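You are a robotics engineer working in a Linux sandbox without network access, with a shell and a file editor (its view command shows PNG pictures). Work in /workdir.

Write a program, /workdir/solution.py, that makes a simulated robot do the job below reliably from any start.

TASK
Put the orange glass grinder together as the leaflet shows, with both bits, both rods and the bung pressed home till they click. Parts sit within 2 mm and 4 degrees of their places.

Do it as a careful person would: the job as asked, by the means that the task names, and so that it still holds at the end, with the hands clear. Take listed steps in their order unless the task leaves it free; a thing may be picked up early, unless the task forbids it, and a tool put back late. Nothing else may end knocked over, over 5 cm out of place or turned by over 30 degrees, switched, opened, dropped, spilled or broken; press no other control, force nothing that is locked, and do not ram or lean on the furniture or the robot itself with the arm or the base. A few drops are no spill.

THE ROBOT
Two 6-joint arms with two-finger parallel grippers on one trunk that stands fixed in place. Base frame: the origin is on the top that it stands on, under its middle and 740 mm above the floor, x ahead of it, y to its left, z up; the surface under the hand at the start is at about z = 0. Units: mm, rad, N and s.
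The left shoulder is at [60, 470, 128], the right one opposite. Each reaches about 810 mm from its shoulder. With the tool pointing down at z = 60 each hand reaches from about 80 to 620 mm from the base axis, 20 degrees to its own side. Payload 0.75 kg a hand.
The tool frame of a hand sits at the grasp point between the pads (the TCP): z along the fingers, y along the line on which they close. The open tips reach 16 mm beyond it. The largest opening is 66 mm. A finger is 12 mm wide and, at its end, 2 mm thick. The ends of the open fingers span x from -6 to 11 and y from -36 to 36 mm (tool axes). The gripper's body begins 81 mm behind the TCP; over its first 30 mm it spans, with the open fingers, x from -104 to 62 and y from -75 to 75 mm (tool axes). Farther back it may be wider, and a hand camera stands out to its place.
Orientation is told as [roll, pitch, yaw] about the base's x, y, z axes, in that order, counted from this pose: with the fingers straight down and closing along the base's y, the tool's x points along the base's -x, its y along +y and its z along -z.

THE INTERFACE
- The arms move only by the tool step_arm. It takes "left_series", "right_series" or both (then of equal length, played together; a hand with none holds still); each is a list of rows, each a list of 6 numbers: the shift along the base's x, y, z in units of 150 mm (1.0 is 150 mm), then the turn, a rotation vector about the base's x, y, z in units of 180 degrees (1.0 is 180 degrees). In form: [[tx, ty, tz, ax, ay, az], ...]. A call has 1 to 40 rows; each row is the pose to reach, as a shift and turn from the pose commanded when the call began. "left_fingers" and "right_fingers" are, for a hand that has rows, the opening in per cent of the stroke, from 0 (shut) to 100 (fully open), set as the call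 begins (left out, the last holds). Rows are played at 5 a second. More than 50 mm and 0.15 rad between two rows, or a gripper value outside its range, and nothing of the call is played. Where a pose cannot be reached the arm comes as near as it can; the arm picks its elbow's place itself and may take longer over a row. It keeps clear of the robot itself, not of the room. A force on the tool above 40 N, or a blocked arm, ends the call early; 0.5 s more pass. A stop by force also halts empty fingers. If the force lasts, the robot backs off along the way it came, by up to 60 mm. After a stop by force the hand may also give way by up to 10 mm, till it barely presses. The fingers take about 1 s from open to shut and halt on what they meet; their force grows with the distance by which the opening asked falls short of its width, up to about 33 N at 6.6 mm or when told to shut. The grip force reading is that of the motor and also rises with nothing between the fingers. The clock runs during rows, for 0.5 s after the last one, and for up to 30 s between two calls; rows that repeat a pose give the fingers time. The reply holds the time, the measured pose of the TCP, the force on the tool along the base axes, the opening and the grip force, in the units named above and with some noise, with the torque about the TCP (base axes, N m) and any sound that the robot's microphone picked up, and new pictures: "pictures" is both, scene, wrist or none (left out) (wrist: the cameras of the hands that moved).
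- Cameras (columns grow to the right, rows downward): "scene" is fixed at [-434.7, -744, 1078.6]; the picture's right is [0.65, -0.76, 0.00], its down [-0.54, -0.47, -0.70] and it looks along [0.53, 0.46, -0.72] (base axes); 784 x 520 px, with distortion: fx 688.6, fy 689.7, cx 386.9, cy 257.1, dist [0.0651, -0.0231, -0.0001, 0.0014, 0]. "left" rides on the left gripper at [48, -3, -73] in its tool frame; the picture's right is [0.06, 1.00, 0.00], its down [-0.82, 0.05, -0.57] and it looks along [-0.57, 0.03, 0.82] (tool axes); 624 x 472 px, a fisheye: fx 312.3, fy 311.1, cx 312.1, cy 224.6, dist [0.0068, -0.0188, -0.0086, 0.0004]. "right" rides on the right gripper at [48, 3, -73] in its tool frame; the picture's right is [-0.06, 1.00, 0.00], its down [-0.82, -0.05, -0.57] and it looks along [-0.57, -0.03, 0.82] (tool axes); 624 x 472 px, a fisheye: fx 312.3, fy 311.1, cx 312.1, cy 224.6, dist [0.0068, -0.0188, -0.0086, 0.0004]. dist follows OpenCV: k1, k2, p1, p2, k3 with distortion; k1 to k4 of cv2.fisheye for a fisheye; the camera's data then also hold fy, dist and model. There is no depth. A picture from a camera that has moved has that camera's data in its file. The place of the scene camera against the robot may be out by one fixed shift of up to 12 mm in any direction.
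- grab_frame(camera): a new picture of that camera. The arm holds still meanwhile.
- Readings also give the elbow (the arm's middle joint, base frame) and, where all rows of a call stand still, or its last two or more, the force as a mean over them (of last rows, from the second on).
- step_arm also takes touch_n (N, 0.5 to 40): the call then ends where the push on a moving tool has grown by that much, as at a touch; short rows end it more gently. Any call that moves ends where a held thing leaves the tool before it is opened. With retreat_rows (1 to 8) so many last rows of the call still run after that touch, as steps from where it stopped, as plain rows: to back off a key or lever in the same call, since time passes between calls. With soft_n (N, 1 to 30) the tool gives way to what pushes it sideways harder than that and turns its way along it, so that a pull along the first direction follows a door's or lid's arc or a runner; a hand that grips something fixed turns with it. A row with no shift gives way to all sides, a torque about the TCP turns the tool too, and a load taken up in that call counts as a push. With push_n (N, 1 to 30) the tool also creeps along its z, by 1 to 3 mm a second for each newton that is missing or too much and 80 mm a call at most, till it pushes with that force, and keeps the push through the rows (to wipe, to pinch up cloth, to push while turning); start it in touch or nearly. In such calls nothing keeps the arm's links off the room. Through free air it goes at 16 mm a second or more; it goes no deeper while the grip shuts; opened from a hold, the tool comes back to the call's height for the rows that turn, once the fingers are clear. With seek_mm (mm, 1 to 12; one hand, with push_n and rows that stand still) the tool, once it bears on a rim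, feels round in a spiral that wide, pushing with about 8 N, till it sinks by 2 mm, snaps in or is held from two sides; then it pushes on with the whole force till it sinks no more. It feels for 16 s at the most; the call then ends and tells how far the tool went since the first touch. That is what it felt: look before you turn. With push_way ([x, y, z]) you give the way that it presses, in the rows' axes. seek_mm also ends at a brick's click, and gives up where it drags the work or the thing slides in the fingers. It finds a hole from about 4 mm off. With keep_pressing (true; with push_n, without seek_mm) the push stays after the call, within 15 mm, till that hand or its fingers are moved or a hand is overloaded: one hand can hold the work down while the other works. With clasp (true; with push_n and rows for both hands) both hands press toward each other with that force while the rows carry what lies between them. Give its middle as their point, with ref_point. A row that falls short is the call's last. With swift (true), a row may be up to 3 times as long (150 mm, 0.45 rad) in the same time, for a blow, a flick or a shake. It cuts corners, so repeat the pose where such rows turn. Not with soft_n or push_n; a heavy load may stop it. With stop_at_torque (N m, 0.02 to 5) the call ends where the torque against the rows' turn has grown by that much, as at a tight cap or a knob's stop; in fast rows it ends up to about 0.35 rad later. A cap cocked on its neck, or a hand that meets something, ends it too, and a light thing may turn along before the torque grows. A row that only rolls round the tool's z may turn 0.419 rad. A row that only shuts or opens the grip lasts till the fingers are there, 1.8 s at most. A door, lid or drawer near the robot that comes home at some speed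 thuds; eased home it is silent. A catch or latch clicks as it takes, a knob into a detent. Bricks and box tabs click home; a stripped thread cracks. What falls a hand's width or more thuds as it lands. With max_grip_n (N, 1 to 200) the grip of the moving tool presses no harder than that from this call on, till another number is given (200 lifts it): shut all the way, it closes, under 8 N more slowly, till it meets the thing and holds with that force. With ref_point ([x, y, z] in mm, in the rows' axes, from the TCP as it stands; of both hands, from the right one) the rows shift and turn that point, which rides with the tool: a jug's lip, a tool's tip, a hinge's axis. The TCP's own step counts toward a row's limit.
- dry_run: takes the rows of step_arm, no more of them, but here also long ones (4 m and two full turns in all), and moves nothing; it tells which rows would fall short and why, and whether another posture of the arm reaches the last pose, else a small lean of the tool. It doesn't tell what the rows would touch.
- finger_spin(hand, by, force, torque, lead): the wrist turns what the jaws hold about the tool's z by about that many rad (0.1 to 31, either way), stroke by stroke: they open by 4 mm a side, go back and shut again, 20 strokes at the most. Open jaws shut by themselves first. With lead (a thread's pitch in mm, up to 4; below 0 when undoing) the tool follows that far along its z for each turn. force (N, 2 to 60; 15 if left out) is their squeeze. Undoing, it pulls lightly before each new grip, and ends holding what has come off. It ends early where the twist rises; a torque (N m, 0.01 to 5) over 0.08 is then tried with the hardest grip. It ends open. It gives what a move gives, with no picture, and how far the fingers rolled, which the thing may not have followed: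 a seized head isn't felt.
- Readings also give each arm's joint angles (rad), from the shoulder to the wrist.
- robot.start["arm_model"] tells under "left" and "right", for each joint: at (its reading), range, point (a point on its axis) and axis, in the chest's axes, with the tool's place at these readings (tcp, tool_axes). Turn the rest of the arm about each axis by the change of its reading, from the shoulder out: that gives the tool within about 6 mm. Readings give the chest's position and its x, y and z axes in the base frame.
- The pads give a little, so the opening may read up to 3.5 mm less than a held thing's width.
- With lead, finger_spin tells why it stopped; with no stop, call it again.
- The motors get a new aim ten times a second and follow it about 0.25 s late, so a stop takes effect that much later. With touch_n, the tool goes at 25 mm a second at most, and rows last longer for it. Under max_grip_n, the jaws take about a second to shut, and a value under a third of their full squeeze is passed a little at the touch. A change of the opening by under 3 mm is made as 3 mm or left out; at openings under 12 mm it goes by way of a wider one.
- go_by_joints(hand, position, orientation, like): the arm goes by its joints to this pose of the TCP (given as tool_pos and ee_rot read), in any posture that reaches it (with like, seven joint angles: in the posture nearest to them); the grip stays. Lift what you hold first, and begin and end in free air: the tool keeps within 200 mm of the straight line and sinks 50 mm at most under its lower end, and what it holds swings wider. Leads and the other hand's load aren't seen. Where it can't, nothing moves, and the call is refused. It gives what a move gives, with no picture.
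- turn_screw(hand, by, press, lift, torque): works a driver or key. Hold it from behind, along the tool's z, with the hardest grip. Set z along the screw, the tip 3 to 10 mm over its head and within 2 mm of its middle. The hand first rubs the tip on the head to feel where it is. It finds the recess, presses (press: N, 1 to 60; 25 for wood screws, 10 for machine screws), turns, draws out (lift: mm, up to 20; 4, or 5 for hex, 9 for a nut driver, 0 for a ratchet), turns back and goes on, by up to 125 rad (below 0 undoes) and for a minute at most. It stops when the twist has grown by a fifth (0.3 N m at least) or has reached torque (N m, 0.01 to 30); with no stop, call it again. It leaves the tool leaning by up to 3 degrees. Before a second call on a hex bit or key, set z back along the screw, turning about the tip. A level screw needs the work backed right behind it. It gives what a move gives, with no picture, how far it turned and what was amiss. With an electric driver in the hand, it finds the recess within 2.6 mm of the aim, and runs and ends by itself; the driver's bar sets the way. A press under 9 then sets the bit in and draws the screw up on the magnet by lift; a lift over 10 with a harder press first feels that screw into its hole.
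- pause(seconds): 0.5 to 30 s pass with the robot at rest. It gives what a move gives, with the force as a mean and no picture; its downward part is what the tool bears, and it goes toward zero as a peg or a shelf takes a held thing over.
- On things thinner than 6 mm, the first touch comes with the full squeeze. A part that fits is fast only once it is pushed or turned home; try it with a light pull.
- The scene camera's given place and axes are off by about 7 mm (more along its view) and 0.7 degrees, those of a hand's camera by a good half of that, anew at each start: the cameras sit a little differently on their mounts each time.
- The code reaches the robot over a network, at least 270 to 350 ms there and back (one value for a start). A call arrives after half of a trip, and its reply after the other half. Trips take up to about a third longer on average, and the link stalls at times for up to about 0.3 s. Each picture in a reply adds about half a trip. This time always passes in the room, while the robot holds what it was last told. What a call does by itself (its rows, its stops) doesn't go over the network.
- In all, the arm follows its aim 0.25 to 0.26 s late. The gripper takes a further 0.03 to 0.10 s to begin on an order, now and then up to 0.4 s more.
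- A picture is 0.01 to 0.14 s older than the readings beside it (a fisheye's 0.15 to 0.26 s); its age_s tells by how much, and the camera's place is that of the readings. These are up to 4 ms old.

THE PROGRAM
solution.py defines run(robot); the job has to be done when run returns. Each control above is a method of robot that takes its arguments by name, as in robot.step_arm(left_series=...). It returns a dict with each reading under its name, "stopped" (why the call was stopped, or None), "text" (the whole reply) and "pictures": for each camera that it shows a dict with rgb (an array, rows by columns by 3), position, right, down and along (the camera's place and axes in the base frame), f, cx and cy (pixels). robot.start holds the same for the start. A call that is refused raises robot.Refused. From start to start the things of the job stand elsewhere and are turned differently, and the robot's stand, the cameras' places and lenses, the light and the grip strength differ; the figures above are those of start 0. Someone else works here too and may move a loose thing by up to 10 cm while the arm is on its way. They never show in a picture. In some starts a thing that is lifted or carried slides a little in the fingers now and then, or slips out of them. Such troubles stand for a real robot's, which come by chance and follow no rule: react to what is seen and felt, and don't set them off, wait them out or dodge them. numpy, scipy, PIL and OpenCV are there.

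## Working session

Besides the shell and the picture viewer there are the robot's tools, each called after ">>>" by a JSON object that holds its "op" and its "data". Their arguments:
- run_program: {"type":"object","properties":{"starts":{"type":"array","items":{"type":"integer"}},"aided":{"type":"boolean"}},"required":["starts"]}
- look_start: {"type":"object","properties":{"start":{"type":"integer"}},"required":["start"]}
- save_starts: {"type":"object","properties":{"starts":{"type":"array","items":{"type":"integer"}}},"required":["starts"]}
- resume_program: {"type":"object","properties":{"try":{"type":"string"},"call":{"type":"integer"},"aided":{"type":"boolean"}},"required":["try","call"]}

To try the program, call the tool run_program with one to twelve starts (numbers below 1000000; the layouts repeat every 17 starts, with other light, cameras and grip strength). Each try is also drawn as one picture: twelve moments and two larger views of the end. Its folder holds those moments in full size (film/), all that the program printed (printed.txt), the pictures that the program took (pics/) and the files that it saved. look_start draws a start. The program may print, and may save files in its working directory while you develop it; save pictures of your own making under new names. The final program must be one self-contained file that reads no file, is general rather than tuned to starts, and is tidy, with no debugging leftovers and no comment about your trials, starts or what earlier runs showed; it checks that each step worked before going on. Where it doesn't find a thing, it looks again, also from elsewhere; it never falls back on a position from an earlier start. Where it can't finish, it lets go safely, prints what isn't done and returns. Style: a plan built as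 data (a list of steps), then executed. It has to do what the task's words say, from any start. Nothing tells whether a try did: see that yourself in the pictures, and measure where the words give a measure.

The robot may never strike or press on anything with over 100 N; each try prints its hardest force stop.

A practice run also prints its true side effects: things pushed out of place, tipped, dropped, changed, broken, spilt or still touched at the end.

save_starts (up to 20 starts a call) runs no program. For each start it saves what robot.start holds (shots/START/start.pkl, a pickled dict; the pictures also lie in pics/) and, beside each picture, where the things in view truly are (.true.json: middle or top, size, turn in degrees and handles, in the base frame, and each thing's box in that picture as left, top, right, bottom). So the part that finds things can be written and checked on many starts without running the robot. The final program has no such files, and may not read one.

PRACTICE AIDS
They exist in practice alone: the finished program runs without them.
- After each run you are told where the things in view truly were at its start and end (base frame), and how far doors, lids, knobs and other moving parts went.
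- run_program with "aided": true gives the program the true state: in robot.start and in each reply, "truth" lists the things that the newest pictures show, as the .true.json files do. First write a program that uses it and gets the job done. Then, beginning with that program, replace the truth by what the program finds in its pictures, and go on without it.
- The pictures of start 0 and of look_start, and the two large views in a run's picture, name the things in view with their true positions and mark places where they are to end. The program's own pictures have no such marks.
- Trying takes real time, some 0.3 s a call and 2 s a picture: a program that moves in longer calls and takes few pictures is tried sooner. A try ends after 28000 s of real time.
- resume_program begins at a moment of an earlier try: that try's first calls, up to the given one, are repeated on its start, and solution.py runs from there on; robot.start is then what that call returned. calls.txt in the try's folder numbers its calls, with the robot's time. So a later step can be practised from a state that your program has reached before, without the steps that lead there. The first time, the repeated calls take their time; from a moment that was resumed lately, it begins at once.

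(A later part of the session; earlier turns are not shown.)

>>> {"op": "run_program", "data": {"starts": [312,313,314,315,316,317,318,319,320,321,322,323], "aided": false}}

```text
start 312: the program ran to its end; ended at 1275 s after 697 calls; force stops 0; side effects: none; picture: runs/048_start312/film.png
truly, at the start (base frame, mm): grinder motor base middle [252.0, -98.0, 63.0], turned -6.0 degrees; grinder water pan middle [157.0, 198.0, 13.0], turned -95.0 degrees; grinder work grid middle [323.0, -408.0, 12.0], turned -128.0 degrees; wick sponge middle [382.0, -87.0, 23.0], turned -9.0 degrees; splash shield middle [319.0, 344.0, 69.0], turned -88.0 degrees; large grinding bit middle [151.0, -267.0, 11.0], turned 116.0 degrees; small grinding bit middle [395.0, -205.0, 15.0], turned -44.0 degrees; filler bung middle [401.0, -34.0, 10.0], turned 37.0 degrees; shield rod middle [324.0, 224.0, 42.0], turned -88.0 degrees; shield rod middle [326.0, 174.0, 42.0], turned -88.0 degrees; draining stand middle [322.0, 264.0, 16.0], turned -88.0 degrees; grinder leaflet middle [565.0, -228.0, 133.0], turned -101.0 degrees
truly, at the end (base frame, mm): grinder motor base middle [252.0, -98.0, 63.0], turned -6.0 degrees; grinder water pan middle [251.0, -113.0, 85.0], turned -6.0 degrees; grinder work grid middle [251.0, -113.0, 103.0], turned -6.0 degrees; wick sponge middle [255.0, -76.0, 99.0], turned 174.0 degrees; splash shield middle [260.0, -21.0, 133.0], turned -6.0 degrees; large grinding bit middle [252.0, -93.0, 105.0], turned -178.0 degrees; small grinding bit middle [252.0, -93.0, 131.0], turned -22.0 degrees; filler bung middle [282.0, -157.0, 101.0], turned 25.0 degrees; shield rod middle [200.0, -15.0, 96.0], turned -171.0 degrees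; shield rod middle [319.0, -27.0, 96.0], turned -79.0 degrees; draining stand middle [318.0, 266.0, 16.0], turned -88.0 degrees; grinder leaflet middle [565.0, -228.0, 133.0], turned -101.0 degrees
large bit: lost sight of it on the way down
the grinder is put together

start 313: the program ran to its end; ended at 1298 s after 731 calls; force stops 0; side effects: none; picture: runs/048_start313/film.png
truly, at the start (base frame, mm): grinder motor base middle [291.0, -43.0, 63.0], turned -95.0 degrees; grinder water pan middle [170.0, 274.0, 13.0], turned -129.0 degrees; grinder work grid middle [199.0, -241.0, 12.0], turned -43.0 degrees; wick sponge middle [263.0, -438.0, 23.0], turned -38.0 degrees; splash shield middle [432.0, 329.0, 69.0], turned -81.0 degrees; large grinding bit middle [484.0, -53.0, 11.0], turned 174.0 degrees; small grinding bit middle [218.0, -418.0, 15.0], turned -119.0 degrees; filler bung middle [458.0, 41.0, 10.0], turned 0.0 degrees; shield rod middle [450.0, 210.0, 42.0], turned -81.0 degrees; shield rod middle [457.0, 161.0, 42.0], turned -81.0 degrees; draining stand middle [444.0, 250.0, 16.0], turned -81.0 degrees; grinder leaflet middle [611.0, -89.0, 133.0], turned -90.0 degrees
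truly, at the end (base frame, mm): grinder motor base middle [291.0, -43.0, 63.0], turned -94.0 degrees; grinder water pan middle [276.0, -42.0, 85.0], turned -95.0 degrees; grinder work grid middle [277.0, -41.0, 103.0], turned -95.0 degrees; wick sponge middle [314.0, -45.0, 99.0], turned -95.0 degrees; splash shield middle [369.0, -49.0, 133.0], turned -94.0 degrees; large grinding bit middle [296.0, -43.0, 105.0], turned 153.0 degrees; small grinding bit middle [296.0, -43.0, 131.0], turned 51.0 degrees; filler bung middle [234.0, -74.0, 101.0], turned -10.0 degrees; shield rod middle [374.0, 11.0, 96.0], turned -128.0 degrees; shield rod middle [365.0, -109.0, 96.0], turned 174.0 degrees; draining stand middle [441.0, 251.0, 16.0], turned -81.0 degrees
the grinder is put together

start 314: the program ran to its end; ended at 1140 s after 657 calls; force stops 0; side effects: none; picture: runs/048_start314/film.png
truly, at the start (base frame, mm): grinder motor base middle [398.0, 32.0, 63.0], turned 98.0 degrees; grinder water pan middle [126.0, 191.0, 13.0], turned -42.0 degrees; grinder work grid middle [247.0, -233.0, 12.0], turned 176.0 degrees; wick sponge middle [408.0, -338.0, 23.0], turned -93.0 degrees; splash shield middle [451.0, 451.0, 69.0], turned -86.0 degrees; large grinding bit middle [158.0, -92.0, 11.0], turned -19.0 degrees; small grinding bit middle [264.0, -84.0, 15.0], turned 25.0 degrees; filler bung middle [262.0, 1.0, 10.0], turned -127.0 degrees; shield rod middle [459.0, 332.0, 42.0], turned -86.0 degrees; shield rod middle [463.0, 282.0, 42.0], turned -86.0 degrees; draining stand middle [457.0, 372.0, 16.0], turned -86.0 degrees; grinder leaflet middle [652.0, 22.0, 133.0], turned -87.0 degrees
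truly, at the end (base frame, mm): grinder motor base middle [398.0, 33.0, 63.0], turned 98.0 degrees; grinder water pan middle [412.0, 35.0, 85.0], turned 98.0 degrees; grinder work grid middle [412.0, 34.0, 103.0], turned 98.0 degrees; wick sponge middle [375.0, 29.0, 99.0], turned -82.0 degrees; splash shield middle [320.0, 22.0, 133.0], turned -82.0 degrees; large grinding bit middle [393.0, 32.0, 105.0], turned 77.0 degrees; small grinding bit middle [393.0, 32.0, 131.0], turned 74.0 degrees; filler bung middle [447.0, 75.0, 101.0], turned -135.0 degrees; shield rod middle [329.0, -38.0, 96.0], turned -157.0 degrees; shield rod middle [312.0, 81.0, 96.0], turned -127.0 degrees; draining stand middle [453.0, 372.0, 16.0], turned -87.0 degrees
the grinder is put together

start 315: the program ran to its end; ended at 1169 s after 670 calls; force stops 0; side effects: none; picture: runs/048_start315/film.png
truly, at the start (base frame, mm): grinder motor base middle [343.0, -50.0, 63.0], turned -83.0 degrees; grinder water pan middle [229.0, 180.0, 13.0], turned -39.0 degrees; grinder work grid middle [281.0, -254.0, 12.0], turned -76.0 degrees; wick sponge middle [472.0, -182.0, 23.0], turned 41.0 degrees; splash shield middle [432.0, 352.0, 69.0], turned -92.0 degrees; large grinding bit middle [226.0, -361.0, 11.0], turned -9.0 degrees; small grinding bit middle [119.0, -243.0, 15.0], turned -85.0 degrees; filler bung middle [368.0, 389.0, 10.0], turned -51.0 degrees; shield rod middle [428.0, 232.0, 42.0], turned -92.0 degrees; shield rod middle [426.0, 182.0, 42.0], turned -92.0 degrees; draining stand middle [429.0, 272.0, 16.0], turned -92.0 degrees; grinder leaflet middle [654.0, -215.0, 133.0], turned -90.0 degrees
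truly, at the end (base frame, mm): grinder motor base middle [343.0, -50.0, 63.0], turned -83.0 degrees; grinder water pan middle [328.0, -52.0, 85.0], turned -83.0 degrees; grinder work grid middle [328.0, -51.0, 103.0], turned -83.0 degrees; wick sponge middle [365.0, -46.0, 99.0], turned -83.0 degrees; splash shield middle [420.0, -42.0, 133.0], turned -83.0 degrees; large grinding bit middle [348.0, -50.0, 105.0], turned 30.0 degrees; small grinding bit middle [348.0, -50.0, 131.0], turned -108.0 degrees; filler bung middle [292.0, -92.0, 101.0], turned -141.0 degrees; shield rod middle [413.0, 19.0, 96.0], turned -128.0 degrees; shield rod middle [427.0, -101.0, 96.0], turned 142.0 degrees; draining stand middle [428.0, 272.0, 16.0], turned -92.0 degrees
the grinder is put together

start 316: the program ran to its end; ended at 1488 s after 819 calls; force stops 0; side effects: none; picture: runs/048_start316/film.png
truly, at the start (base frame, mm): grinder motor base middle [260.0, -42.0, 63.0], turned -20.0 degrees; grinder water pan middle [160.0, 191.0, 13.0], turned 35.0 degrees; grinder work grid middle [214.0, -266.0, 12.0], turned 16.0 degrees; wick sponge middle [70.0, -316.0, 23.0], turned -84.0 degrees; splash shield middle [394.0, 350.0, 69.0], turned -100.0 degrees; large grinding bit middle [304.0, -456.0, 11.0], turned 119.0 degrees; small grinding bit middle [359.0, -269.0, 15.0], turned 83.0 degrees; filler bung middle [469.0, 298.0, 10.0], turned 17.0 degrees; shield rod middle [372.0, 232.0, 42.0], turned -100.0 degrees; shield rod middle [364.0, 182.0, 42.0], turned -100.0 degrees; draining stand middle [380.0, 271.0, 16.0], turned -100.0 degrees; grinder leaflet middle [608.0, -200.0, 133.0], turned -83.0 degrees
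truly, at the end (base frame, mm): grinder motor base middle [260.0, -42.0, 63.0], turned -20.0 degrees; grinder water pan middle [254.0, -56.0, 85.0], turned -20.0 degrees; grinder work grid middle [254.0, -56.0, 103.0], turned -20.0 degrees; wick sponge middle [267.0, -21.0, 99.0], turned 160.0 degrees; splash shield middle [286.0, 31.0, 133.0], turned -20.0 degrees; large grinding bit middle [261.0, -37.0, 105.0], turned -132.0 degrees; small grinding bit middle [261.0, -37.0, 131.0], turned 134.0 degrees; filler bung middle [274.0, -106.0, 101.0], turned -31.0 degrees; shield rod middle [230.0, 52.0, 96.0], turned -162.0 degrees; shield rod middle [343.0, 11.0, 96.0], turned -125.0 degrees; draining stand middle [377.0, 272.0, 16.0], turned -101.0 degrees
bung: the left arm can't go straight there
the grinder is put together

start 317: the program ran to its end; ended at 1076 s after 612 calls; force stops 0; side effects: none; picture: runs/048_start317/film.png
truly, at the start (base frame, mm): grinder motor base middle [230.0, 59.0, 63.0], turned 155.0 degrees; grinder water pan middle [237.0, 284.0, 13.0], turned -175.0 degrees; grinder work grid middle [80.0, -262.0, 12.0], turned 60.0 degrees; wick sponge middle [484.0, -18.0, 23.0], turned -121.0 degrees; splash shield middle [427.0, 433.0, 69.0], turned -70.0 degrees; large grinding bit middle [407.0, -297.0, 11.0], turned 97.0 degrees; small grinding bit middle [126.0, -129.0, 15.0], turned 147.0 degrees; filler bung middle [407.0, -68.0, 10.0], turned -130.0 degrees; shield rod middle [469.0, 321.0, 42.0], turned -70.0 degrees; shield rod middle [486.0, 274.0, 42.0], turned -70.0 degrees; draining stand middle [455.0, 358.0, 16.0], turned -70.0 degrees; grinder leaflet middle [654.0, -132.0, 133.0],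 turned -90.0 degrees
truly, at the end (base frame, mm): grinder motor base middle [230.0, 59.0, 63.0], turned 155.0 degrees; grinder water pan middle [237.0, 72.0, 85.0], turned 155.0 degrees; grinder work grid middle [236.0, 71.0, 103.0], turned 155.0 degrees; wick sponge middle [220.0, 37.0, 99.0], turned 155.0 degrees; splash shield middle [196.0, -12.0, 133.0], turned -25.0 degrees; large grinding bit middle [228.0, 54.0, 105.0], turned 133.0 degrees; small grinding bit middle [228.0, 54.0, 131.0], turned 140.0 degrees; filler bung middle [220.0, 123.0, 101.0], turned -117.0 degrees; shield rod middle [251.0, -37.0, 96.0], turned -161.0 degrees; shield rod middle [143.0, 13.0, 96.0], turned -146.0 degrees; draining stand middle [451.0, 361.0, 16.0], turned -70.0 degrees
the grinder is put together

start 318: the program ran to its end; ended at 1181 s after 642 calls; force stops 0; side effects: none; picture: runs/048_start318/film.png
truly, at the start (base frame, mm): grinder motor base middle [173.0, 2.0, 63.0], turned -91.0 degrees; grinder water pan middle [88.0, 250.0, 13.0], turned 98.0 degrees; grinder work grid middle [225.0, -198.0, 12.0], turned -45.0 degrees; wick sponge middle [38.0, -117.0, 23.0], turned 122.0 degrees; splash shield middle [339.0, 214.0, 69.0], turned -95.0 degrees; large grinding bit middle [70.0, -274.0, 11.0], turned 7.0 degrees; small grinding bit middle [384.0, -351.0, 15.0], turned -146.0 degrees; filler bung middle [235.0, 355.0, 10.0], turned 10.0 degrees; shield rod middle [329.0, 95.0, 42.0], turned -95.0 degrees; shield rod middle [325.0, 45.0, 42.0], turned -95.0 degrees; draining stand middle [332.0, 135.0, 16.0], turned -95.0 degrees; grinder leaflet middle [537.0, -109.0, 133.0], turned -96.0 degrees
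truly, at the end (base frame, mm): grinder motor base middle [173.0, 2.0, 63.0], turned -91.0 degrees; grinder water pan middle [157.0, 2.0, 85.0], turned -91.0 degrees; grinder work grid middle [157.0, 1.0, 103.0], turned -91.0 degrees; wick sponge middle [195.0, 1.0, 99.0], turned -91.0 degrees; splash shield middle [250.0, 1.0, 133.0], turned -91.0 degrees; large grinding bit middle [178.0, 2.0, 105.0], turned -157.0 degrees; small grinding bit middle [178.0, 2.0, 131.0], turned -168.0 degrees; filler bung middle [117.0, -34.0, 101.0], turned -90.0 degrees; shield rod middle [252.0, 60.0, 96.0], turned -77.0 degrees; shield rod middle [249.0, -60.0, 96.0], turned -93.0 degrees
the grinder is put together

start 319: the program ran to its end; ended at 1301 s after 714 calls; force stops 0; side effects: none; picture: runs/048_start319/film.png
truly, at the start (base frame, mm): grinder motor base middle [177.0, 54.0, 63.0], turned -85.0 degrees; grinder water pan middle [-28.0, 287.0, 13.0], turned -95.0 degrees; grinder work grid middle [226.0, -200.0, 12.0], turned -133.0 degrees; wick sponge middle [48.0, -170.0, 23.0], turned -157.0 degrees; splash shield middle [285.0, 459.0, 69.0], turned -87.0 degrees; large grinding bit middle [269.0, -374.0, 11.0], turned 51.0 degrees; small grinding bit middle [-7.0, -254.0, 15.0], turned 35.0 degrees; filler bung middle [218.0, 232.0, 10.0], turned 175.0 degrees; shield rod middle [291.0, 339.0, 42.0], turned -87.0 degrees; shield rod middle [294.0, 289.0, 42.0], turned -87.0 degrees; grinder leaflet middle [480.0, 11.0, 133.0], turned -90.0 degrees; draining stand middle [289.0, 379.0, 16.0], turned -87.0 degrees
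truly, at the end (base frame, mm): grinder motor base middle [177.0, 54.0, 63.0], turned -85.0 degrees; grinder water pan middle [162.0, 52.0, 85.0], turned -85.0 degrees; grinder work grid middle [162.0, 52.0, 103.0], turned -85.0 degrees; wick sponge middle [199.0, 55.0, 99.0], turned -85.0 degrees; splash shield middle [255.0, 60.0, 133.0], turned -85.0 degrees; large grinding bit middle [182.0, 54.0, 105.0], turned 100.0 degrees; small grinding bit middle [182.0, 54.0, 131.0], turned -4.0 degrees; filler bung middle [126.0, 12.0, 101.0], turned 42.0 degrees; shield rod middle [250.0, 120.0, 96.0], turned -159.0 degrees; shield rod middle [260.0, 1.0, 96.0], turned -176.0 degrees; draining stand middle [285.0, 381.0, 16.0], turned -87.0 degrees
the grinder is put together

start 320: the program ran to its end; ended at 1557 s after 712 calls; force stops 0; side effects: none; picture: runs/048_start320/film.png
truly, at the start (base frame, mm): grinder motor base middle [282.0, 36.0, 63.0], turned -100.0 degrees; grinder water pan middle [99.0, 258.0, 13.0], turned 132.0 degrees; grinder work grid middle [255.0, -193.0, 12.0], turned -78.0 degrees; wick sponge middle [420.0, -314.0, 23.0], turned -176.0 degrees; splash shield middle [351.0, 408.0, 69.0], turned -92.0 degrees; large grinding bit middle [42.0, -126.0, 11.0], turned -40.0 degrees; small grinding bit middle [336.0, -371.0, 15.0], turned -47.0 degrees; filler bung middle [429.0, 410.0, 10.0], turned 86.0 degrees; shield rod middle [347.0, 288.0, 42.0], turned -92.0 degrees; shield rod middle [345.0, 238.0, 42.0], turned -92.0 degrees; draining stand middle [348.0, 328.0, 16.0], turned -92.0 degrees; grinder leaflet middle [558.0, -28.0, 133.0], turned -88.0 degrees
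truly, at the end (base frame, mm): grinder motor base middle [282.0, 36.0, 63.0], turned -100.0 degrees; grinder water pan middle [267.0, 38.0, 85.0], turned -101.0 degrees; grinder work grid middle [267.0, 37.0, 103.0], turned -101.0 degrees; wick sponge middle [420.0, -314.0, 23.0], turned -176.0 degrees; splash shield middle [351.0, 408.0, 69.0], turned -92.0 degrees; large grinding bit middle [42.0, -126.0, 11.0], turned -40.0 degrees; small grinding bit middle [336.0, -371.0, 15.0], turned -47.0 degrees; filler bung middle [429.0, 410.0, 10.0], turned 86.0 degrees; shield rod middle [347.0, 288.0, 42.0], turned -92.0 degrees; shield rod middle [345.0, 238.0, 42.0], turned -92.0 degrees; draining stand middle [348.0, 328.0, 16.0], turned -92.0 degrees
pan: stopped in row 11 (left hand): the held thing left the tool; the commanded pose is now the measured one
pan: the fingers missed it
pan: stopped in row 10 (left hand): the held thing left the tool; the commanded pose is now the measured one
pan: the fingers missed it
pan: the fingers missed it
pan: the fingers missed it
pan: stopped in row 8 (left hand): the held thing left the tool; the commanded pose is now the measured one
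pan: the fingers missed it
pan: the fingers missed it
pan: the fingers missed it
pan: lost sight of it on the way down
bung: the fingers missed it
bung: the fingers missed it
bung: the fingers missed it
bung: the fingers missed it
bung: the fingers missed it
bung: the fingers missed it
bung: the fingers missed it
bung: the fingers missed it
bung: the fingers missed it
bung: the fingers missed it
bung: the fingers missed it
bung: the fingers missed it
not done: bung, sponge, large bit, small bit, first rod, second rod, shield

start 321: the program ran to its end; ended at 1340 s after 763 calls; force stops 0; side effects: none; picture: runs/048_start321/film.png
truly, at the start (base frame, mm): grinder motor base middle [206.0, 21.0, 63.0], turned -169.0 degrees; grinder water pan middle [194.0, 285.0, 13.0], turned -14.0 degrees; grinder work grid middle [292.0, -180.0, 12.0], turned 92.0 degrees; wick sponge middle [235.0, -320.0, 23.0], turned 25.0 degrees; splash shield middle [391.0, 321.0, 69.0], turned -89.0 degrees; large grinding bit middle [407.0, -142.0, 11.0], turned 40.0 degrees; small grinding bit middle [311.0, -295.0, 15.0], turned 125.0 degrees; filler bung middle [356.0, 128.0, 10.0], turned 138.0 degrees; shield rod middle [393.0, 201.0, 42.0], turned -89.0 degrees; shield rod middle [395.0, 151.0, 42.0], turned -89.0 degrees; draining stand middle [393.0, 241.0, 16.0], turned -89.0 degrees; grinder leaflet middle [552.0, -31.0, 133.0], turned -86.0 degrees
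truly, at the end (base frame, mm): grinder motor base middle [206.0, 21.0, 63.0], turned -169.0 degrees; grinder water pan middle [203.0, 36.0, 85.0], turned -169.0 degrees; grinder work grid middle [203.0, 36.0, 103.0], turned -168.0 degrees; wick sponge middle [210.0, 0.0, 99.0], turned 12.0 degrees; splash shield middle [222.0, -55.0, 133.0], turned -169.0 degrees; large grinding bit middle [207.0, 16.0, 105.0], turned 80.0 degrees; small grinding bit middle [207.0, 16.0, 131.0], turned 176.0 degrees; filler bung middle [160.0, 68.0, 101.0], turned -173.0 degrees; shield rod middle [280.0, -44.0, 96.0], turned -154.0 degrees; shield rod middle [163.0, -67.0, 96.0], turned -93.0 degrees; draining stand middle [388.0, 245.0, 16.0], turned -89.0 degrees
the grinder is put together

start 322: the program ran to its end; ended at 1463 s after 840 calls; force stops 0; side effects: none; picture: runs/048_start322/film.png
truly, at the start (base frame, mm): grinder motor base middle [210.0, -46.0, 63.0], turned -86.0 degrees; grinder water pan middle [68.0, 167.0, 13.0], turned 51.0 degrees; grinder work grid middle [361.0, -231.0, 12.0], turned 97.0 degrees; wick sponge middle [171.0, -342.0, 23.0], turned 57.0 degrees; splash shield middle [311.0, 338.0, 69.0], turned -83.0 degrees; large grinding bit middle [116.0, -202.0, 11.0], turned 89.0 degrees; small grinding bit middle [112.0, -329.0, 15.0], turned 137.0 degrees; filler bung middle [394.0, 41.0, 10.0], turned 101.0 degrees; shield rod middle [327.0, 219.0, 42.0], turned -83.0 degrees; shield rod middle [333.0, 169.0, 42.0], turned -83.0 degrees; draining stand middle [322.0, 258.0, 16.0], turned -83.0 degrees; grinder leaflet middle [547.0, -155.0, 133.0], turned -89.0 degrees
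truly, at the end (base frame, mm): grinder motor base middle [210.0, -46.0, 63.0], turned -86.0 degrees; grinder water pan middle [195.0, -47.0, 85.0], turned -86.0 degrees; grinder work grid middle [195.0, -47.0, 103.0], turned -86.0 degrees; wick sponge middle [233.0, -44.0, 99.0], turned -86.0 degrees; splash shield middle [288.0, -40.0, 133.0], turned -86.0 degrees; large grinding bit middle [215.0, -46.0, 105.0], turned 72.0 degrees; small grinding bit middle [215.0, -46.0, 131.0], turned -108.0 degrees; filler bung middle [158.0, -86.0, 101.0], turned 114.0 degrees; shield rod middle [284.0, 19.0, 96.0], turned -148.0 degrees; shield rod middle [292.0, -100.0, 96.0], turned -162.0 degrees; draining stand middle [318.0, 263.0, 16.0], turned -83.0 degrees
second rod: it doesn't sit right
second rod: it doesn't sit right
second rod: it doesn't sit right
not done: second rod

start 323: the program ran to its end; ended at 1158 s after 686 calls; force stops 0; side effects: none; picture: runs/048_start323/film.png
truly, at the start (base frame, mm): grinder motor base middle [259.0, -94.0, 63.0], turned -96.0 degrees; grinder water pan middle [176.0, 179.0, 13.0], turned 2.0 degrees; grinder work grid middle [166.0, -284.0, 12.0], turned 79.0 degrees; wick sponge middle [285.0, -490.0, 23.0], turned 141.0 degrees; splash shield middle [429.0, 251.0, 69.0], turned -90.0 degrees; large grinding bit middle [225.0, -410.0, 11.0], turned 141.0 degrees; small grinding bit middle [273.0, -271.0, 15.0], turned -64.0 degrees; filler bung middle [366.0, -235.0, 10.0], turned -137.0 degrees; shield rod middle [430.0, 131.0, 42.0], turned -90.0 degrees; shield rod middle [430.0, 81.0, 42.0], turned -90.0 degrees; draining stand middle [429.0, 171.0, 16.0], turned -90.0 degrees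; grinder leaflet middle [548.0, -292.0, 133.0], turned -95.0 degrees
truly, at the end (base frame, mm): grinder motor base middle [259.0, -94.0, 63.0], turned -96.0 degrees; grinder water pan middle [244.0, -92.0, 85.0], turned -96.0 degrees; grinder work grid middle [244.0, -92.0, 103.0], turned -96.0 degrees; wick sponge middle [281.0, -96.0, 99.0], turned -96.0 degrees; splash shield middle [337.0, -101.0, 133.0], turned -95.0 degrees; large grinding bit middle [264.0, -94.0, 105.0], turned -162.0 degrees; small grinding bit middle [264.0, -95.0, 131.0], turned -112.0 degrees; filler bung middle [201.0, -124.0, 101.0], turned -101.0 degrees; shield rod middle [343.0, -42.0, 96.0], turned -144.0 degrees; shield rod middle [331.0, -161.0, 96.0], turned -40.0 degrees; grinder leaflet middle [548.0, -292.0, 133.0], turned -95.0 degrees
the grinder is put together
```

View /workdir/runs/048_start320/film.png

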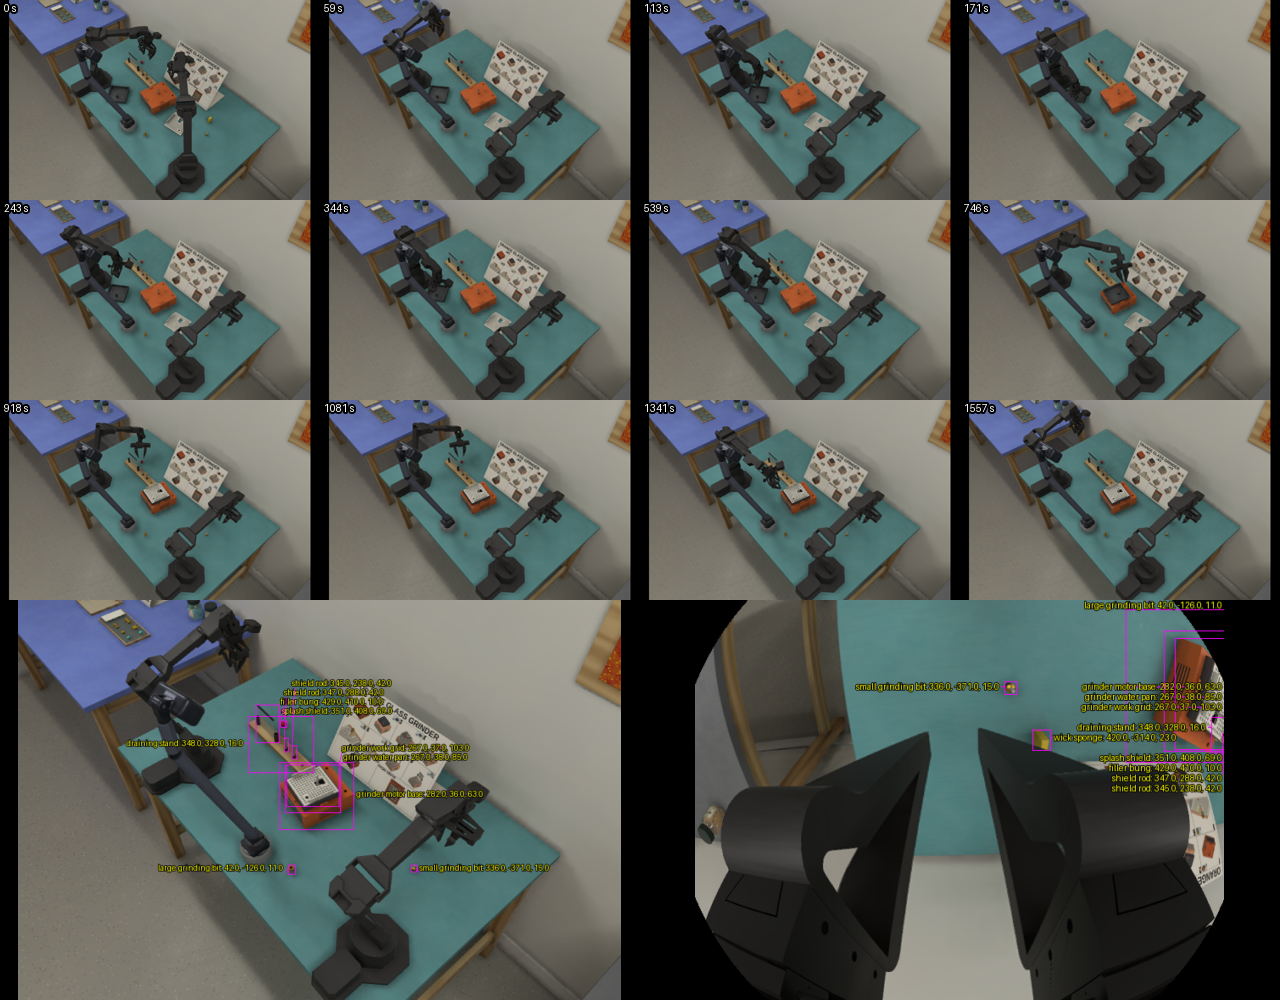

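```bash
cd /workdir/runs/048_start320; ls; ls pics | wc -l; sed -n 1,140p calls.txt | cut -c1-220
```

```text
calls.txt
film
film.png
pics
printed.txt
solution.py
364
1 1.2 s go_by_joints
2 4.9 s step_arm
3 5.9 s go_by_joints
4 11.2 s step_arm
5 14.4 s step_arm
6 14.7 s grab_frame
7 25.5 s step_arm
8 25.9 s grab_frame
9 41.6 s step_arm
10 42.0 s grab_frame
11 48.6 s step_arm
12 52.7 s step_arm
13 53.0 s grab_frame
14 58.9 s step_arm
15 64.1 s step_arm
16 64.4 s grab_frame
17 70.2 s step_arm
18 70.5 s grab_frame
19 76.5 s step_arm
20 76.8 s grab_frame
21 81.9 s step_arm
22 87.2 s step_arm
23 91.4 s step_arm
24 91.8 s grab_frame
25 98.1 s step_arm
26 98.4 s grab_frame
27 106.8 s step_arm
28 107.1 s grab_frame
29 110.0 s step_arm
30 110.3 s grab_frame
31 113.4 s step_arm
32 113.7 s grab_frame
33 115.3 s step_arm
34 116.6 s step_arm
35 117.8 s step_arm
36 119.1 s step_arm
37 120.3 s step_arm
38 121.5 s step_arm
39 121.9 s grab_frame
40 123.6 s step_arm
41 126.4 s step_arm
42 129.8 s step_arm
43 131.2 s step_arm
44 132.7 s go_by_joints
45 140.9 s step_arm
46 141.2 s grab_frame
47 147.7 s step_arm
48 148.1 s grab_frame
49 150.7 s step_arm
50 151.1 s grab_frame
51 154.0 s step_arm
52 154.3 s grab_frame
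53 156.0 s step_arm
54 157.2 s step_arm
55 158.4 s step_arm
56 159.7 s step_arm
57 161.0 s step_arm
58 162.2 s step_arm
59 162.6 s grab_frame
60 164.2 s step_arm
61 165.4 s step_arm
62 168.1 s step_arm
63 170.5 s step_arm
64 173.0 s step_arm
65 175.4 s step_arm
66 182.1 s step_arm
67 182.4 s grab_frame
68 186.9 s step_arm
69 187.2 s grab_frame
70 190.1 s step_arm
71 190.4 s grab_frame
72 193.3 s step_arm
73 193.7 s grab_frame
74 195.3 s step_arm
75 196.6 s step_arm
76 197.8 s step_arm
77 199.0 s step_arm
78 200.3 s step_arm
79 201.5 s step_arm
80 201.8 s grab_frame
81 203.5 s step_arm
82 204.8 s step_arm
83 206.0 s step_arm
84 207.3 s step_arm
85 208.5 s step_arm
86 209.8 s step_arm
87 211.0 s step_arm
88 213.7 s step_arm
89 216.9 s step_arm
90 218.3 s step_arm
91 219.5 s go_by_joints
92 225.0 s step_arm
93 230.0 s step_arm
94 230.3 s grab_frame
95 242.5 s step_arm
96 242.8 s grab_frame
97 246.7 s step_arm
98 247.0 s grab_frame
99 250.0 s step_arm
100 250.3 s grab_frame
101 252.0 s step_arm
102 253.3 s step_arm
103 254.5 s step_arm
104 255.8 s step_arm
105 257.0 s step_arm
106 258.2 s step_arm
107 258.6 s grab_frame
108 260.2 s step_arm
109 262.9 s step_arm
110 265.3 s step_arm
111 267.8 s step_arm
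112 270.2 s step_arm
113 272.7 s step_arm
114 275.1 s step_arm
115 284.4 s step_arm
116 285.7 s step_arm
117 286.0 s grab_frame
118 295.8 s step_arm
119 296.1 s grab_frame
120 299.6 s step_arm
121 300.0 s grab_frame
122 302.8 s step_arm
123 303.1 s grab_frame
124 304.8 s step_arm
125 306.1 s step_arm
126 307.3 s step_arm
127 308.6 s step_arm
128 309.8 s step_arm
129 311.1 s step_arm
130 311.4 s grab_frame
131 313.0 s step_arm
132 314.3 s step_arm
133 316.9 s step_arm
134 319.3 s step_arm
135 321.8 s step_arm
136 324.3 s step_arm
137 329.8 s step_arm
138 334.9 s step_arm
139 335.2 s grab_frame
140 344.2 s step_arm
```

```bash
cd /workdir/dev; cat p80_job.py
```

```text
# ------------------------------------------------------------------ the job

# A part goes onto another thing at a seat, straight down from `rise` above it. On the way it can catch at the
# heights `rims`; there it is moved round in circles as wide as `stir`. From within `short` of the seat, a loose
# part settles by itself, and one that `clicks` is pressed home.
Part = collections.namedtuple("Part", "name onto seat rise rims stir short clicks")
PARTS = {part.name: part for part in [
    Part("pan", "base", (0, -15, TOP), 86, (52.5, 21.5, 6), 6, 4.5, False),
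    Part("grid", "pan", (0, 0, LEDGE), 68, (33.5, 6.3), 6, 4.5, False),
    Part("bung", "grid", (36, -40, PLATE - 7), 45, (7,), 2.5, 7.5, True),
    Part("sponge", "grid", (0, 37.5, 3.6 - LEDGE), 58, (22,), 0, 11, False),
    Part("large bit", "base", (*SHAFT, TOP + 22), 66, (30.5,), 5, 18, True),
    Part("small bit", "base", (*SHAFT, TOP + 44.6), 56, (8,), 3, 9, True),
    Part("first rod", "base", (SOCKET_X, SOCKET_Y, TOP - 14), 70, (14,), 5, 6, True),
    Part("second rod", "base", (-SOCKET_X, SOCKET_Y, TOP - 14), 70, (14,), 5, 6, True),
    Part("shield", "base", (0, SOCKET_Y, TOP + 10), 86, (51,), 6, 11, False),
]}
ATTEMPTS = 12


def seat_of(rig, part):
    return rig.belief.where(part.onto) @ frame(part.seat)


def home_of(rig, name):
    """Where the thing belongs on the motor base, if all under it stand in the middle of their play."""
    return home_of(rig, PARTS[name].onto) @ frame(PARTS[name].seat) if name in PARTS else rig.belief.where(name)


def off_seat(rig, part):
    """How far the part is from its seat: sideways, upward, and turned from the nearest of its like turns."""
    T, kind = inverse(seat_of(rig, part)) @ rig.belief.where(part.name), KINDS[part.name]
    turned = min(np.linalg.norm(offset(T, spin)[3:]) for spin in kind.turns) if kind.repeats else angle_between(T[:3, 2], EZ)
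    return np.hypot(*T[:2, 3]), T[2, 3], turned / DEG


def off_middle(rig, part):
    """How far the part is from where it belongs on the motor base, shift and turn taken together, in mm."""
    d = offset(home_of(rig, part.name), rig.belief.where(part.name))
    return np.hypot(*d[:2]) + abs(d[5]) * KINDS[part.name].size.max() / 4


def entered(rig, part):
    """Whether the part is a push fit that stands in its place already, so that pressing is all that is left to do."""
    sideways, height, turned = off_seat(rig, part)
    if sideways > 6:
        rig.fast.discard(part.name)
    return part.name in rig.fast or part.clicks and sideways < 2 and height < 3.5 and turned < 10


def search_for(rig, names):
    """Looks for those of the things that haven't been seen yet, and tells which are still missing."""
    unseen = {"stand" if name in ON_STAND else name for name in names} - set(rig.belief.things())
    return rig.survey(unseen) if unseen else []


def look_at_base(rig):
    """Takes a close look at the motor base and at what is on it."""
    rig.belief.shake()
    rig.locate(rig.nearer_hand(rig.belief.where("base")[:3, 3]), "base")


def check_hold(rig, hand, name, marks):
    """Looks at the held thing and the marks, and tells whether one of the marks was seen."""
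    b = rig.belief
    if rig.arms[hand].opening < rig.grips[hand].narrowest:
        raise Trouble("it slipped out of the fingers")
    b.loosen(name, spread(0.15, 0.05, 0.15, 0.1, 0.2, 0.1), b.where(hand, name) @ PAD)
    seen = rig.look(hand, marks + [name]).seen
    if name not in seen or marks and marks[0] not in seen: print("      only", seen)  #D
    return any(mark in seen for mark in marks)


def take_hold(rig, name, carry, rise):
    """Comes down on the thing by sight and grips it."""
    b, hand, grips = rig.belief, carry.hand, carry.grips

    def goal():
        return b.where(name) @ carry.grip

    def look():
        if name not in rig.look(hand, [name]).seen:
            raise Trouble("lost sight of it on the way down")

    rig.go(hand, b.joints_for(hand, raised(goal(), rise)), grips.opening)
    for top, spare in ((rise, 0), (45, 1), (45, 1.5)):  # with too deep a grip, the fingertips would bear on the seat
        rig.close_in(hand, hand, goal, top, 20, look)
        if not any(rig.lower(hand, hand, raised(goal(), 3 + spare), 1.5) for _ in range(2)):
            raise Trouble("the fingers met something")
        look()
        rig.lower(hand, hand, raised(goal(), spare), 0.6)
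        print("   grasp", np.round(rig.miss(hand, goal()), 2))  #D
        if rig.miss(hand, goal())[1] > (-2 if PARTS[name].clicks else -3.5):
            break
    rig.hold(hand, 8, opening=0, max_grip_n=grips.force)
    if not grips.narrowest < rig.arms[hand].opening < grips.width + 2.5:
        rig.hold(hand, 6, opening=grips.opening)
        raise Trouble("the fingers missed it")
    b.hang(name, hand)
    rig.grips[hand], pad = grips, carry.grip @ PAD
    b.loosen(name, spread(0.3, 2, 0.3, 2, 0.7, 3), pad)
    pinch = np.diag(1 / np.square([np.inf, 0.15, np.inf, 0.4 * DEG, np.inf, 0.4 * DEG]))
    b.observe(name, hand, inverse(carry.grip), riding(pad).T @ pinch @ riding(pad))


def fetch(rig, part):
    """Takes a close look at the part and grips it with the hand that suits best."""
    b, name, hand = rig.belief, part.name, None
    for missing in search_for(rig, (name, part.onto)):
        raise Trouble(f"can't find the {missing}")
    carry = plan_carry(rig, name, seat_of(rig, part), part.rise)
    for _ in range(3):
        if hand is None or carry.hand not in (hand, None):
            hand = carry.hand or rig.nearer_hand(b.where(name)[:3, 3])
            rig.locate(hand, name, b.joints_for(hand, b.where(name) @ carry.grip) if carry.hand else None)
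            carry = plan_carry(rig, name, seat_of(rig, part), part.rise, hand)
            if carry.hand: print(name, carry.hand, round(carry.cost, 2), "tilt", round(np.degrees(np.arcsin(carry.grip[2, 0]))), "at", (carry.grip @ PAD)[:3, 3].round(), "w", carry.grips.width, carry.stopover is not None)  #D
    if np.isinf(carry.cost):
        raise Trouble("no way to take hold of it")
    rig.park(but=carry.hand)
    take_hold(rig, name, carry, part.rise)


def pick_up(rig, part):
    """Lifts the gripped part and looks how it sits in the fingers."""
    hand = rig.holder(part.name)
    rig.lift(hand, part.rise)
    rig.belief.loosen(hand, rig.belief.BEND)
    check_hold(rig, hand, part.name, [])


def let_go(rig, hand, name, parent, rise):
    """Opens the fingers and lifts them clear."""
    b = rig.belief
    rig.hold(hand, 6, opening=rig.grips[hand].opening)
    b.hang(name, parent)
    b.loosen(name, spread(0.7, 0.7, 1, 1, 1, 1))
    if parent in b.seated:
        b.loosen(parent, b.PLAY)
    rig.lift(hand, min(rise, 60))


def set_down(rig, name, carry, rise):
    """Stands the held thing on the table."""
    b, hand, pose = rig.belief, carry.hand, carry.stopover @ carry.spin
    rig.go(hand, b.joints_for(hand, raised(pose, 40) @ b.where(hand, name)))
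    rig.close_in(hand, name, lambda: pose, 40, 3, lambda: check_hold(rig, hand, name, []))
    rig.lower(hand, name, raised(pose, -20))
    rig.ease(hand)
    let_go(rig, hand, name, None, rise)


def hand_over(rig, part):
    """Holds the part upright for the other hand, which takes it from above."""
    giver = rig.holder(part.name)
    q, carry = plan_handover(rig, part.name, seat_of(rig, part), part.rise)
    print("   hand over", giver, round(carry.cost, 2), q.round(2))  #D
    if np.isinf(carry.cost):
        raise Trouble("no way to hand it over")
    rig.go(giver, q)
    check_hold(rig, giver, part.name, [])
    take_hold(rig, part.name, carry, part.rise)
    rig.hold(giver, 6, opening=rig.grips[giver].opening)
    rig.slide(giver, giver, rig.belief.where(giver) @ frame(-35 * EZ))
    rig.go(giver, PARKED)


class Fitting:
    """One go at getting a held part into its seat, where it is to have that spin about its own axis."""

    EIGHTHS = np.arange(9) * np.pi / 4
    CIRCLE = np.vstack([np.c_[np.cos(EIGHTHS), np.sin(EIGHTHS), 0.003 * np.sin(2 * EIGHTHS)], np.zeros((2, 3))])

    def __init__(self, rig, part, spin=np.eye(4)):
        self.rig, self.part, self.name, self.hand, self.spin = rig, part, part.name, rig.holder(part.name), spin
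        self.marks = ["base"] + ["grid"] * ("grid" in rig.belief.seated)

    def goal(self, height=0):
        return raised(seat_of(self.rig, self.part) @ self.spin, height)

    def height(self):
        return off_seat(self.rig, self.part)[1]

    def move(self, shifts, drop=0.0, push=0.0):
        """Plays small shifts of the part, and tells why if they were stopped."""
        return self.rig.play(self.hand, self.rig.steps(self.hand, self.name, np.array(shifts), drop, push))

    def look(self, also=()):
        return check_hold(self.rig, self.hand, self.name, [*self.marks, *also])

    def look_in_touch(self):
        """In touch, the arm may have bent, the part swivelled in the fingers, and a loose thing under it slid."""
        b, (sideways, height, _) = self.rig.belief, off_seat(self.rig, self.part)
        if self.part.clicks and sideways < 9 and height < -6:  # it can't sink so low: the fingers have slid down it
            b.place(self.name, inverse(b.where(self.hand)) @ self.goal(1), self.hand, spread(1.5, 1.5, 3, 2, 2, 0.5))
        b.loosen(self.hand, b.BEND / 4)
        b.loosen(self.name, spread(0, 0, 0.3, 0, 1.5, 0), b.where(self.hand, self.name) @ PAD)
        if self.part.onto in b.seated:
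            b.loosen(self.part.onto, b.PLAY)
        return self.look()

    def set_upright(self):
        """A push fit whose foot has caught swivels in the fingers; taking the grip back over the foot sets it upright."""
        b, hand = self.rig.belief, self.hand
        T, grip = b.where(self.name), b.where(hand) @ PAD
        across = unit(np.cross(grip[:3, 1], EZ))
        lean, lever = T[:3, 2] @ across, (inverse(T) @ grip)[2, 3]
        overhang = np.sign(lean) * (apply(T, lever * EZ) - self.goal()[:3, 3]) @ across
        if self.part.clicks and abs(lean) > 4.5 * DEG and lever > 3 and (self.name not in self.rig.fast or overhang > 0.4):
            way = -np.sign(lean) * across
            for _ in range(14):
                self.move([0.6 * way] * 2)
                moved = (b.where(hand) @ PAD - grip)[:3, 3] @ way
                if moved > abs(lean) * lever - 0.2:
                    break
            b.pose[self.name] = inverse(b.where(hand)) @ frame(T[:3, 3], turn(np.cross(EZ, way) * moved / lever) @ T[:3, :3])
            self.look_in_touch()
            print("   upright", np.round((lean / DEG, lever, _, moved), 1), np.round(off_seat(self.rig, self.part), 1))  #D

    def line_up(self):
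        """Makes sure that the seat is still where it was, and brings the part over it."""
        rig, hand = self.rig, self.hand

        def above():
            return self.goal(self.part.rise) @ rig.belief.where(hand, self.name)

        rig.belief.shake()
        rig.go(hand, rig.vantage(hand, self.part.onto, above()))
        if not self.look({self.part.onto} - set(self.marks)):
            print("   mark not seen")  #D
            rig.locate(hand, "base")
        rig.go(hand, rig.belief.joints_for(hand, above()))

    def work_in(self):
        """Brings the part down from over its seat. Where it sticks on the way, it is lifted off and let down anew."""
        rig, part = self.rig, self.part
        for top in (part.rise, part.rims[0] + 28, part.rims[0] + 28):
            rig.close_in(self.hand, self.name, self.goal, top, part.rims[0] + 11, self.look)
            self.let_down()
            print("   felt", np.round(off_seat(rig, part), 1), rig.arms[self.hand].force)  #D
            rig.ease(self.hand)
            if self.name == "sponge" and self.height() < 3:  # the slot hides its best edges, so it is bound to fit worse
                rig.belief.scores[self.name] = 0
            self.look_in_touch()
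            sideways, height, turned = off_seat(rig, part)
            print("   seen", np.round((sideways, height, turned), 1), "CLICK" * (self.name in rig.fast))  #D
            if self.name in rig.fast or -5 < height < part.short and sideways < 4 and turned < 8:
                return
            rig.lift(self.hand, max(10, part.rims[0] + 28 - height))
        raise Trouble("it didn't go in")

    def let_down(self):
        """Centres the part anew over each rim, and lowers it till something bears it."""
        lower = functools.partial(self.rig.lower, self.hand, self.name)
        for rim in self.part.rims:
            if lower(self.goal(rim + 5), 1.0):
                self.look()
                lower(self.goal(rim + 2.5), 0.45)
                print("   rim", rim, np.round(self.rig.miss(self.name, self.goal(rim)), 2))  #D
                lower(self.goal(rim - 4), np.inf)
            if not self.stir(rim):
                return
        lower(self.goal(-8), np.inf if self.part.onto in self.rig.belief.seated else None)

    def circle(self, radius, push, drop=0.0, middle=0.0):
        """Moves the part once round in a circle, and pushes it down so many N harder."""
        stopped = self.move(radius * self.CIRCLE + middle, drop, push)
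        self.look_in_touch()
        print("   circle", radius, push, np.round(off_seat(self.rig, self.part), 1), self.rig.arms[self.hand].force, "CLICK" * (self.name in self.rig.fast), stopped or "")  #D
        self.set_upright()
        return not stopped

    def stir(self, rim):
        """While the part rests on the rim, moves it round the seat's axis in ever wider circles. Tells whether it sank."""
        self.look_in_touch()
        self.set_upright()
        for radius in (1.5, 2, 2.5, 3, 3.5, 4, 5, 6):
            middle = steering(self.rig.belief.where(self.name), self.goal())
            sideways, height, _ = off_seat(self.rig, self.part)
            if radius > self.part.stir or height < rim - 2 or sideways > 7 or not self.circle(radius, 1, middle=middle):
                break
        return self.height() < rim - 2

    def settle(self):
        """A flat part with one edge down may have the other on a rim; drawn toward its low side, it drops in when let go."""
        T = self.rig.belief.where(self.name)
        if np.abs(T[2, :2]) @ KINDS[self.name].size[:2] > 4:
            print("   draw")  #D
            self.move(np.outer(np.r_[1:6, 5, 5], unit(T[:3, 2] * (1, 1, 0))))
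            self.rig.ease(self.hand)

    def press(self):
        """Pushes straight down ever harder, rocking the part a little. It goes on for a while after the click,
        since that sets the part straight. A part that is right down has clicked, heard or not."""
        rig, lowest, hardest, after = self.rig, self.height() + 1, 0, 0
        for count in range(13):
            (sideways, height, turned), fast = off_seat(rig, self.part), self.name in rig.fast
            force = rig.arms[self.hand].force
            hardest = max(hardest, force[2], np.linalg.norm(force) - (2 if fast else 6))
            if fast and hardest + 3 * after > 24 and turned < 2.5 and count > 2:
                break
            if not fast and height > 4 and (turned > 12 or sideways > 4):
                break
            if not self.circle(1.3, 4 * (hardest < 27 and after < 4), np.clip(lowest - height, 0, 8)):
                break
            lowest, after = min(lowest, height), after + fast
        _, height, turned = off_seat(rig, self.part)
        if height < 1.6 and turned < 4:
            rig.fast.add(self.name)
        rig.ease(self.hand)
        if self.name not in rig.fast:
            if entered(rig, self.part):  # it is gripped anew where it stands, since it may take the grid along if lifted
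                let_go(rig, self.hand, self.name, self.part.onto, self.part.rise)
            else:
                rig.lift(self.hand, self.part.rims[0] + 11)
            raise Trouble("it didn't click")

    def draw_to_middle(self):
        """Slides the part on its seat to where it belongs on the motor base."""
        rig = self.rig
        for _ in range(4):
            seen = self.look_in_touch()
            print("   middle", seen, np.round(offset(home_of(rig, self.name), rig.belief.where(self.name)) / [1, 1, 1, DEG, DEG, DEG], 2))  #D
            if not seen or off_middle(rig, self.part) < 0.5:
                break
            for _ in range(3):
                self.move([steering(rig.belief.where(self.name), home_of(rig, self.name))] * 2)
        rig.ease(self.hand)


def sits(rig, part, hand):
    """Whether the part is seen on its seat: from where the hand is, or else from better places."""
    b, name, used = rig.belief, part.name, []
    for limit in (1.5, 2.0, 2.6):
        if used:
            b.loosen(name, spread(1, 1, 1, 1.5, 1.5, 1.5))
            q = rig.viewpoint(hand, name, 140, used[-1], used)
            rig.go(hand, used[-1] if q is None else q, 66)
        used.append(rig.arms[hand].joints)
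        seen = name in rig.look(hand, ["base", name]).seen
        sideways, height, turned = off_seat(rig, part)
        print("   after", seen, np.round(off_seat(rig, part), 2))  #D
        corner = abs(height - 0.6) + np.abs(b.where(name)[2, :2]) @ KINDS[name].size[:2] / 2
        if seen and max(0.9 * sideways, 0.7 * corner, 0.75 * turned) < limit:
            return True
    return False


def leave_seated(rig, part, fitting):
    """Gets the part down the last bit of its way, lets go and checks the outcome."""
    if part.clicks:
        fitting.press()
    else:
        fitting.settle()
    let_go(rig, fitting.hand, part.name, part.onto, part.rise)
    if not sits(rig, part, fitting.hand):
        raise Trouble("it doesn't sit right")


def back_off(rig):
    """After trouble: notes what has left the fingers, lets go of what is fast or seated, and lifts the hands clear."""
    b = rig.belief
    for hand in sorted(HANDS, key=lambda hand: rig.held(hand) is not None):
        arm, part = rig.arms[hand], PARTS.get(rig.held(hand))
        if part:
            rig.hold(hand, 3)
        if part and (part.name in rig.fast or part.name in rig.done):
            let_go(rig, hand, part.name, part.onto, 30)
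        elif part and arm.opening < rig.grips[hand].narrowest:
            if off_seat(rig, part)[0] < 12:
                b.place(part.name, frame(part.seat), part.onto, spread(1, 1, 3, 3, 3, 3))
            else:
                T = b.where(part.name)
                T = level(T, frame(EZ * b.tops(T[None, :3, 3], [part.name])))
                b.place(part.name, T, None, lying(T, 30, 30))
        with contextlib.suppress(Trouble):
            for _ in range(4):
                if rig.room(hand).clearance(arm.joints[None], rig.spheres(hand))[0] < 15:
                    rig.lift(hand, 30)


def note(rig, part, trouble):
    """Tells of the trouble, and shuns the posture in which it came about."""
    print(f"{part.name}: {trouble}")
    for hand, arm in rig.arms.items():
        if np.abs(arm.joints - PARKED).max() > 0.1:
            rig.shunned[hand].append(arm.joints)


def restore(rig, part):
    """Looks whether a seated part is still in place, and puts it in anew if not. Tells whether it is in place then."""
    b = rig.belief
    b.shake()
    rig.locate(rig.nearer_hand(b.where("base")[:3, 3]), part.name)
    sideways, height, _ = off_seat(rig, part)
    print("   restore", np.round(off_seat(rig, part), 1))  #D
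    if max(sideways, abs(height)) > 5:
        del b.seated[part.name]
        rig.done.discard(part.name)
        if put_in(rig, part):
            b.seat(part.name, frame(part.seat), part.onto)
    return part.name in rig.done


def put_in(rig, part):
    """Gets a part to its seat, and tells whether the job can go on. Where something goes wrong
    it tries anew; a part that is fast is set straight twice at most."""
    name, tries, mends = part.name, 0, 0
    for attempt in range(ATTEMPTS):
        try:
            if attempt:
                back_off(rig)
            if mends > 2:
                break
            if not rig.holder(name):
                if attempt and part.onto == "grid" and not restore(rig, PARTS["grid"]):
                    return False
                fetch(rig, part)
                if entered(rig, part):
                    spin = frame(rotation=level(rig.belief.where(name, part.onto), np.eye(4))[:3, :3])
                    leave_seated(rig, part, Fitting(rig, part, spin))
                    rig.done.add(name)
                    break
                pick_up(rig, part)
                tries = 0
            if name == "shield" and rig.grips[rig.holder(name)].endwise:  # lying flat, it offers no other grip
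                hand_over(rig, part)
            carry = plan_carry(rig, name, seat_of(rig, part) if tries < 2 else None, part.rise)
            if np.isinf(carry.cost):
                tries = 0
                raise Trouble("no way to put it down")
            if carry.stopover is not None:
                set_down(rig, name, carry, part.rise)
                continue
            fitting, tries = Fitting(rig, part, carry.spin), tries + 1
            fitting.line_up()
            fitting.work_in()
            leave_seated(rig, part, fitting)
            rig.done.add(name)
            break
        except Trouble as trouble:
            note(rig, part, trouble)
            mends += name in rig.fast
    return name in rig.done or name in rig.fast and not rig.holder(name)


def centre(rig, part, limit):
    """The pan and the grid have too much play together; a part that stands so many mm off the middle is drawn there."""
    for attempt in range(4):
        try:
            back_off(rig)
            rig.belief.seat(part.name, frame(part.seat), part.onto)
            look_at_base(rig)
            print("   off middle", np.round(offset(home_of(rig, part.name), rig.belief.where(part.name)) / [1, 1, 1, DEG, DEG, DEG], 2), round(off_middle(rig, part), 2))  #D
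            if off_middle(rig, part) < limit or attempt > 1:
                break
            fetch(rig, part)
            del rig.belief.seated[part.name]
            Fitting(rig, part).draw_to_middle()
        except Trouble as trouble:
            note(rig, part, trouble)
    return not rig.holder(part.name)


def finish(rig):
    """Puts down whatever is still held, and takes the hands clear."""
    for _ in range(3):
        try:
            back_off(rig)
            for name in filter(None, map(rig.held, HANDS)):
                carry = plan_carry(rig, name, None, 50)
                if np.isfinite(carry.cost):
                    set_down(rig, name, carry, 50)
            return rig.park()
        except Trouble as trouble:
            print(f"clearing away: {trouble}")


def look_round(rig):
    """Finds what is on the table, and takes a close look at the motor base."""
    for _ in range(3):
        try:
            missing = search_for(rig, KINDS)
            if "base" not in missing:
                look_at_base(rig)
            if not missing:
                return
        except Trouble as trouble:
            print(f"looking round: {trouble}")


PLAN = [
    (put_in, "pan"),
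    (put_in, "grid"),
    (put_in, "bung"),
    (centre, "grid", 0.75),
    (put_in, "sponge"),
    (centre, "grid", 1.3),
    (put_in, "large bit"),
    (put_in, "small bit"),
    (centre, "grid", 1.0),
    (put_in, "first rod"),
    (put_in, "second rod"),
    (put_in, "shield"),
]


def run(robot):
    rig = Rig(robot)
    look_round(rig)
    for action, name, *details in PLAN:
        part, rig.shunned = PARTS[name], {hand: [] for hand in HANDS}
        if not action(rig, part, *details):
            break
        rig.belief.seat(name, frame(part.seat), part.onto)
    finish(rig)
    missing = [name for name in PARTS if name not in rig.done]
    print("not done: " + ", ".join(missing) if missing else "the grinder is put together")
```

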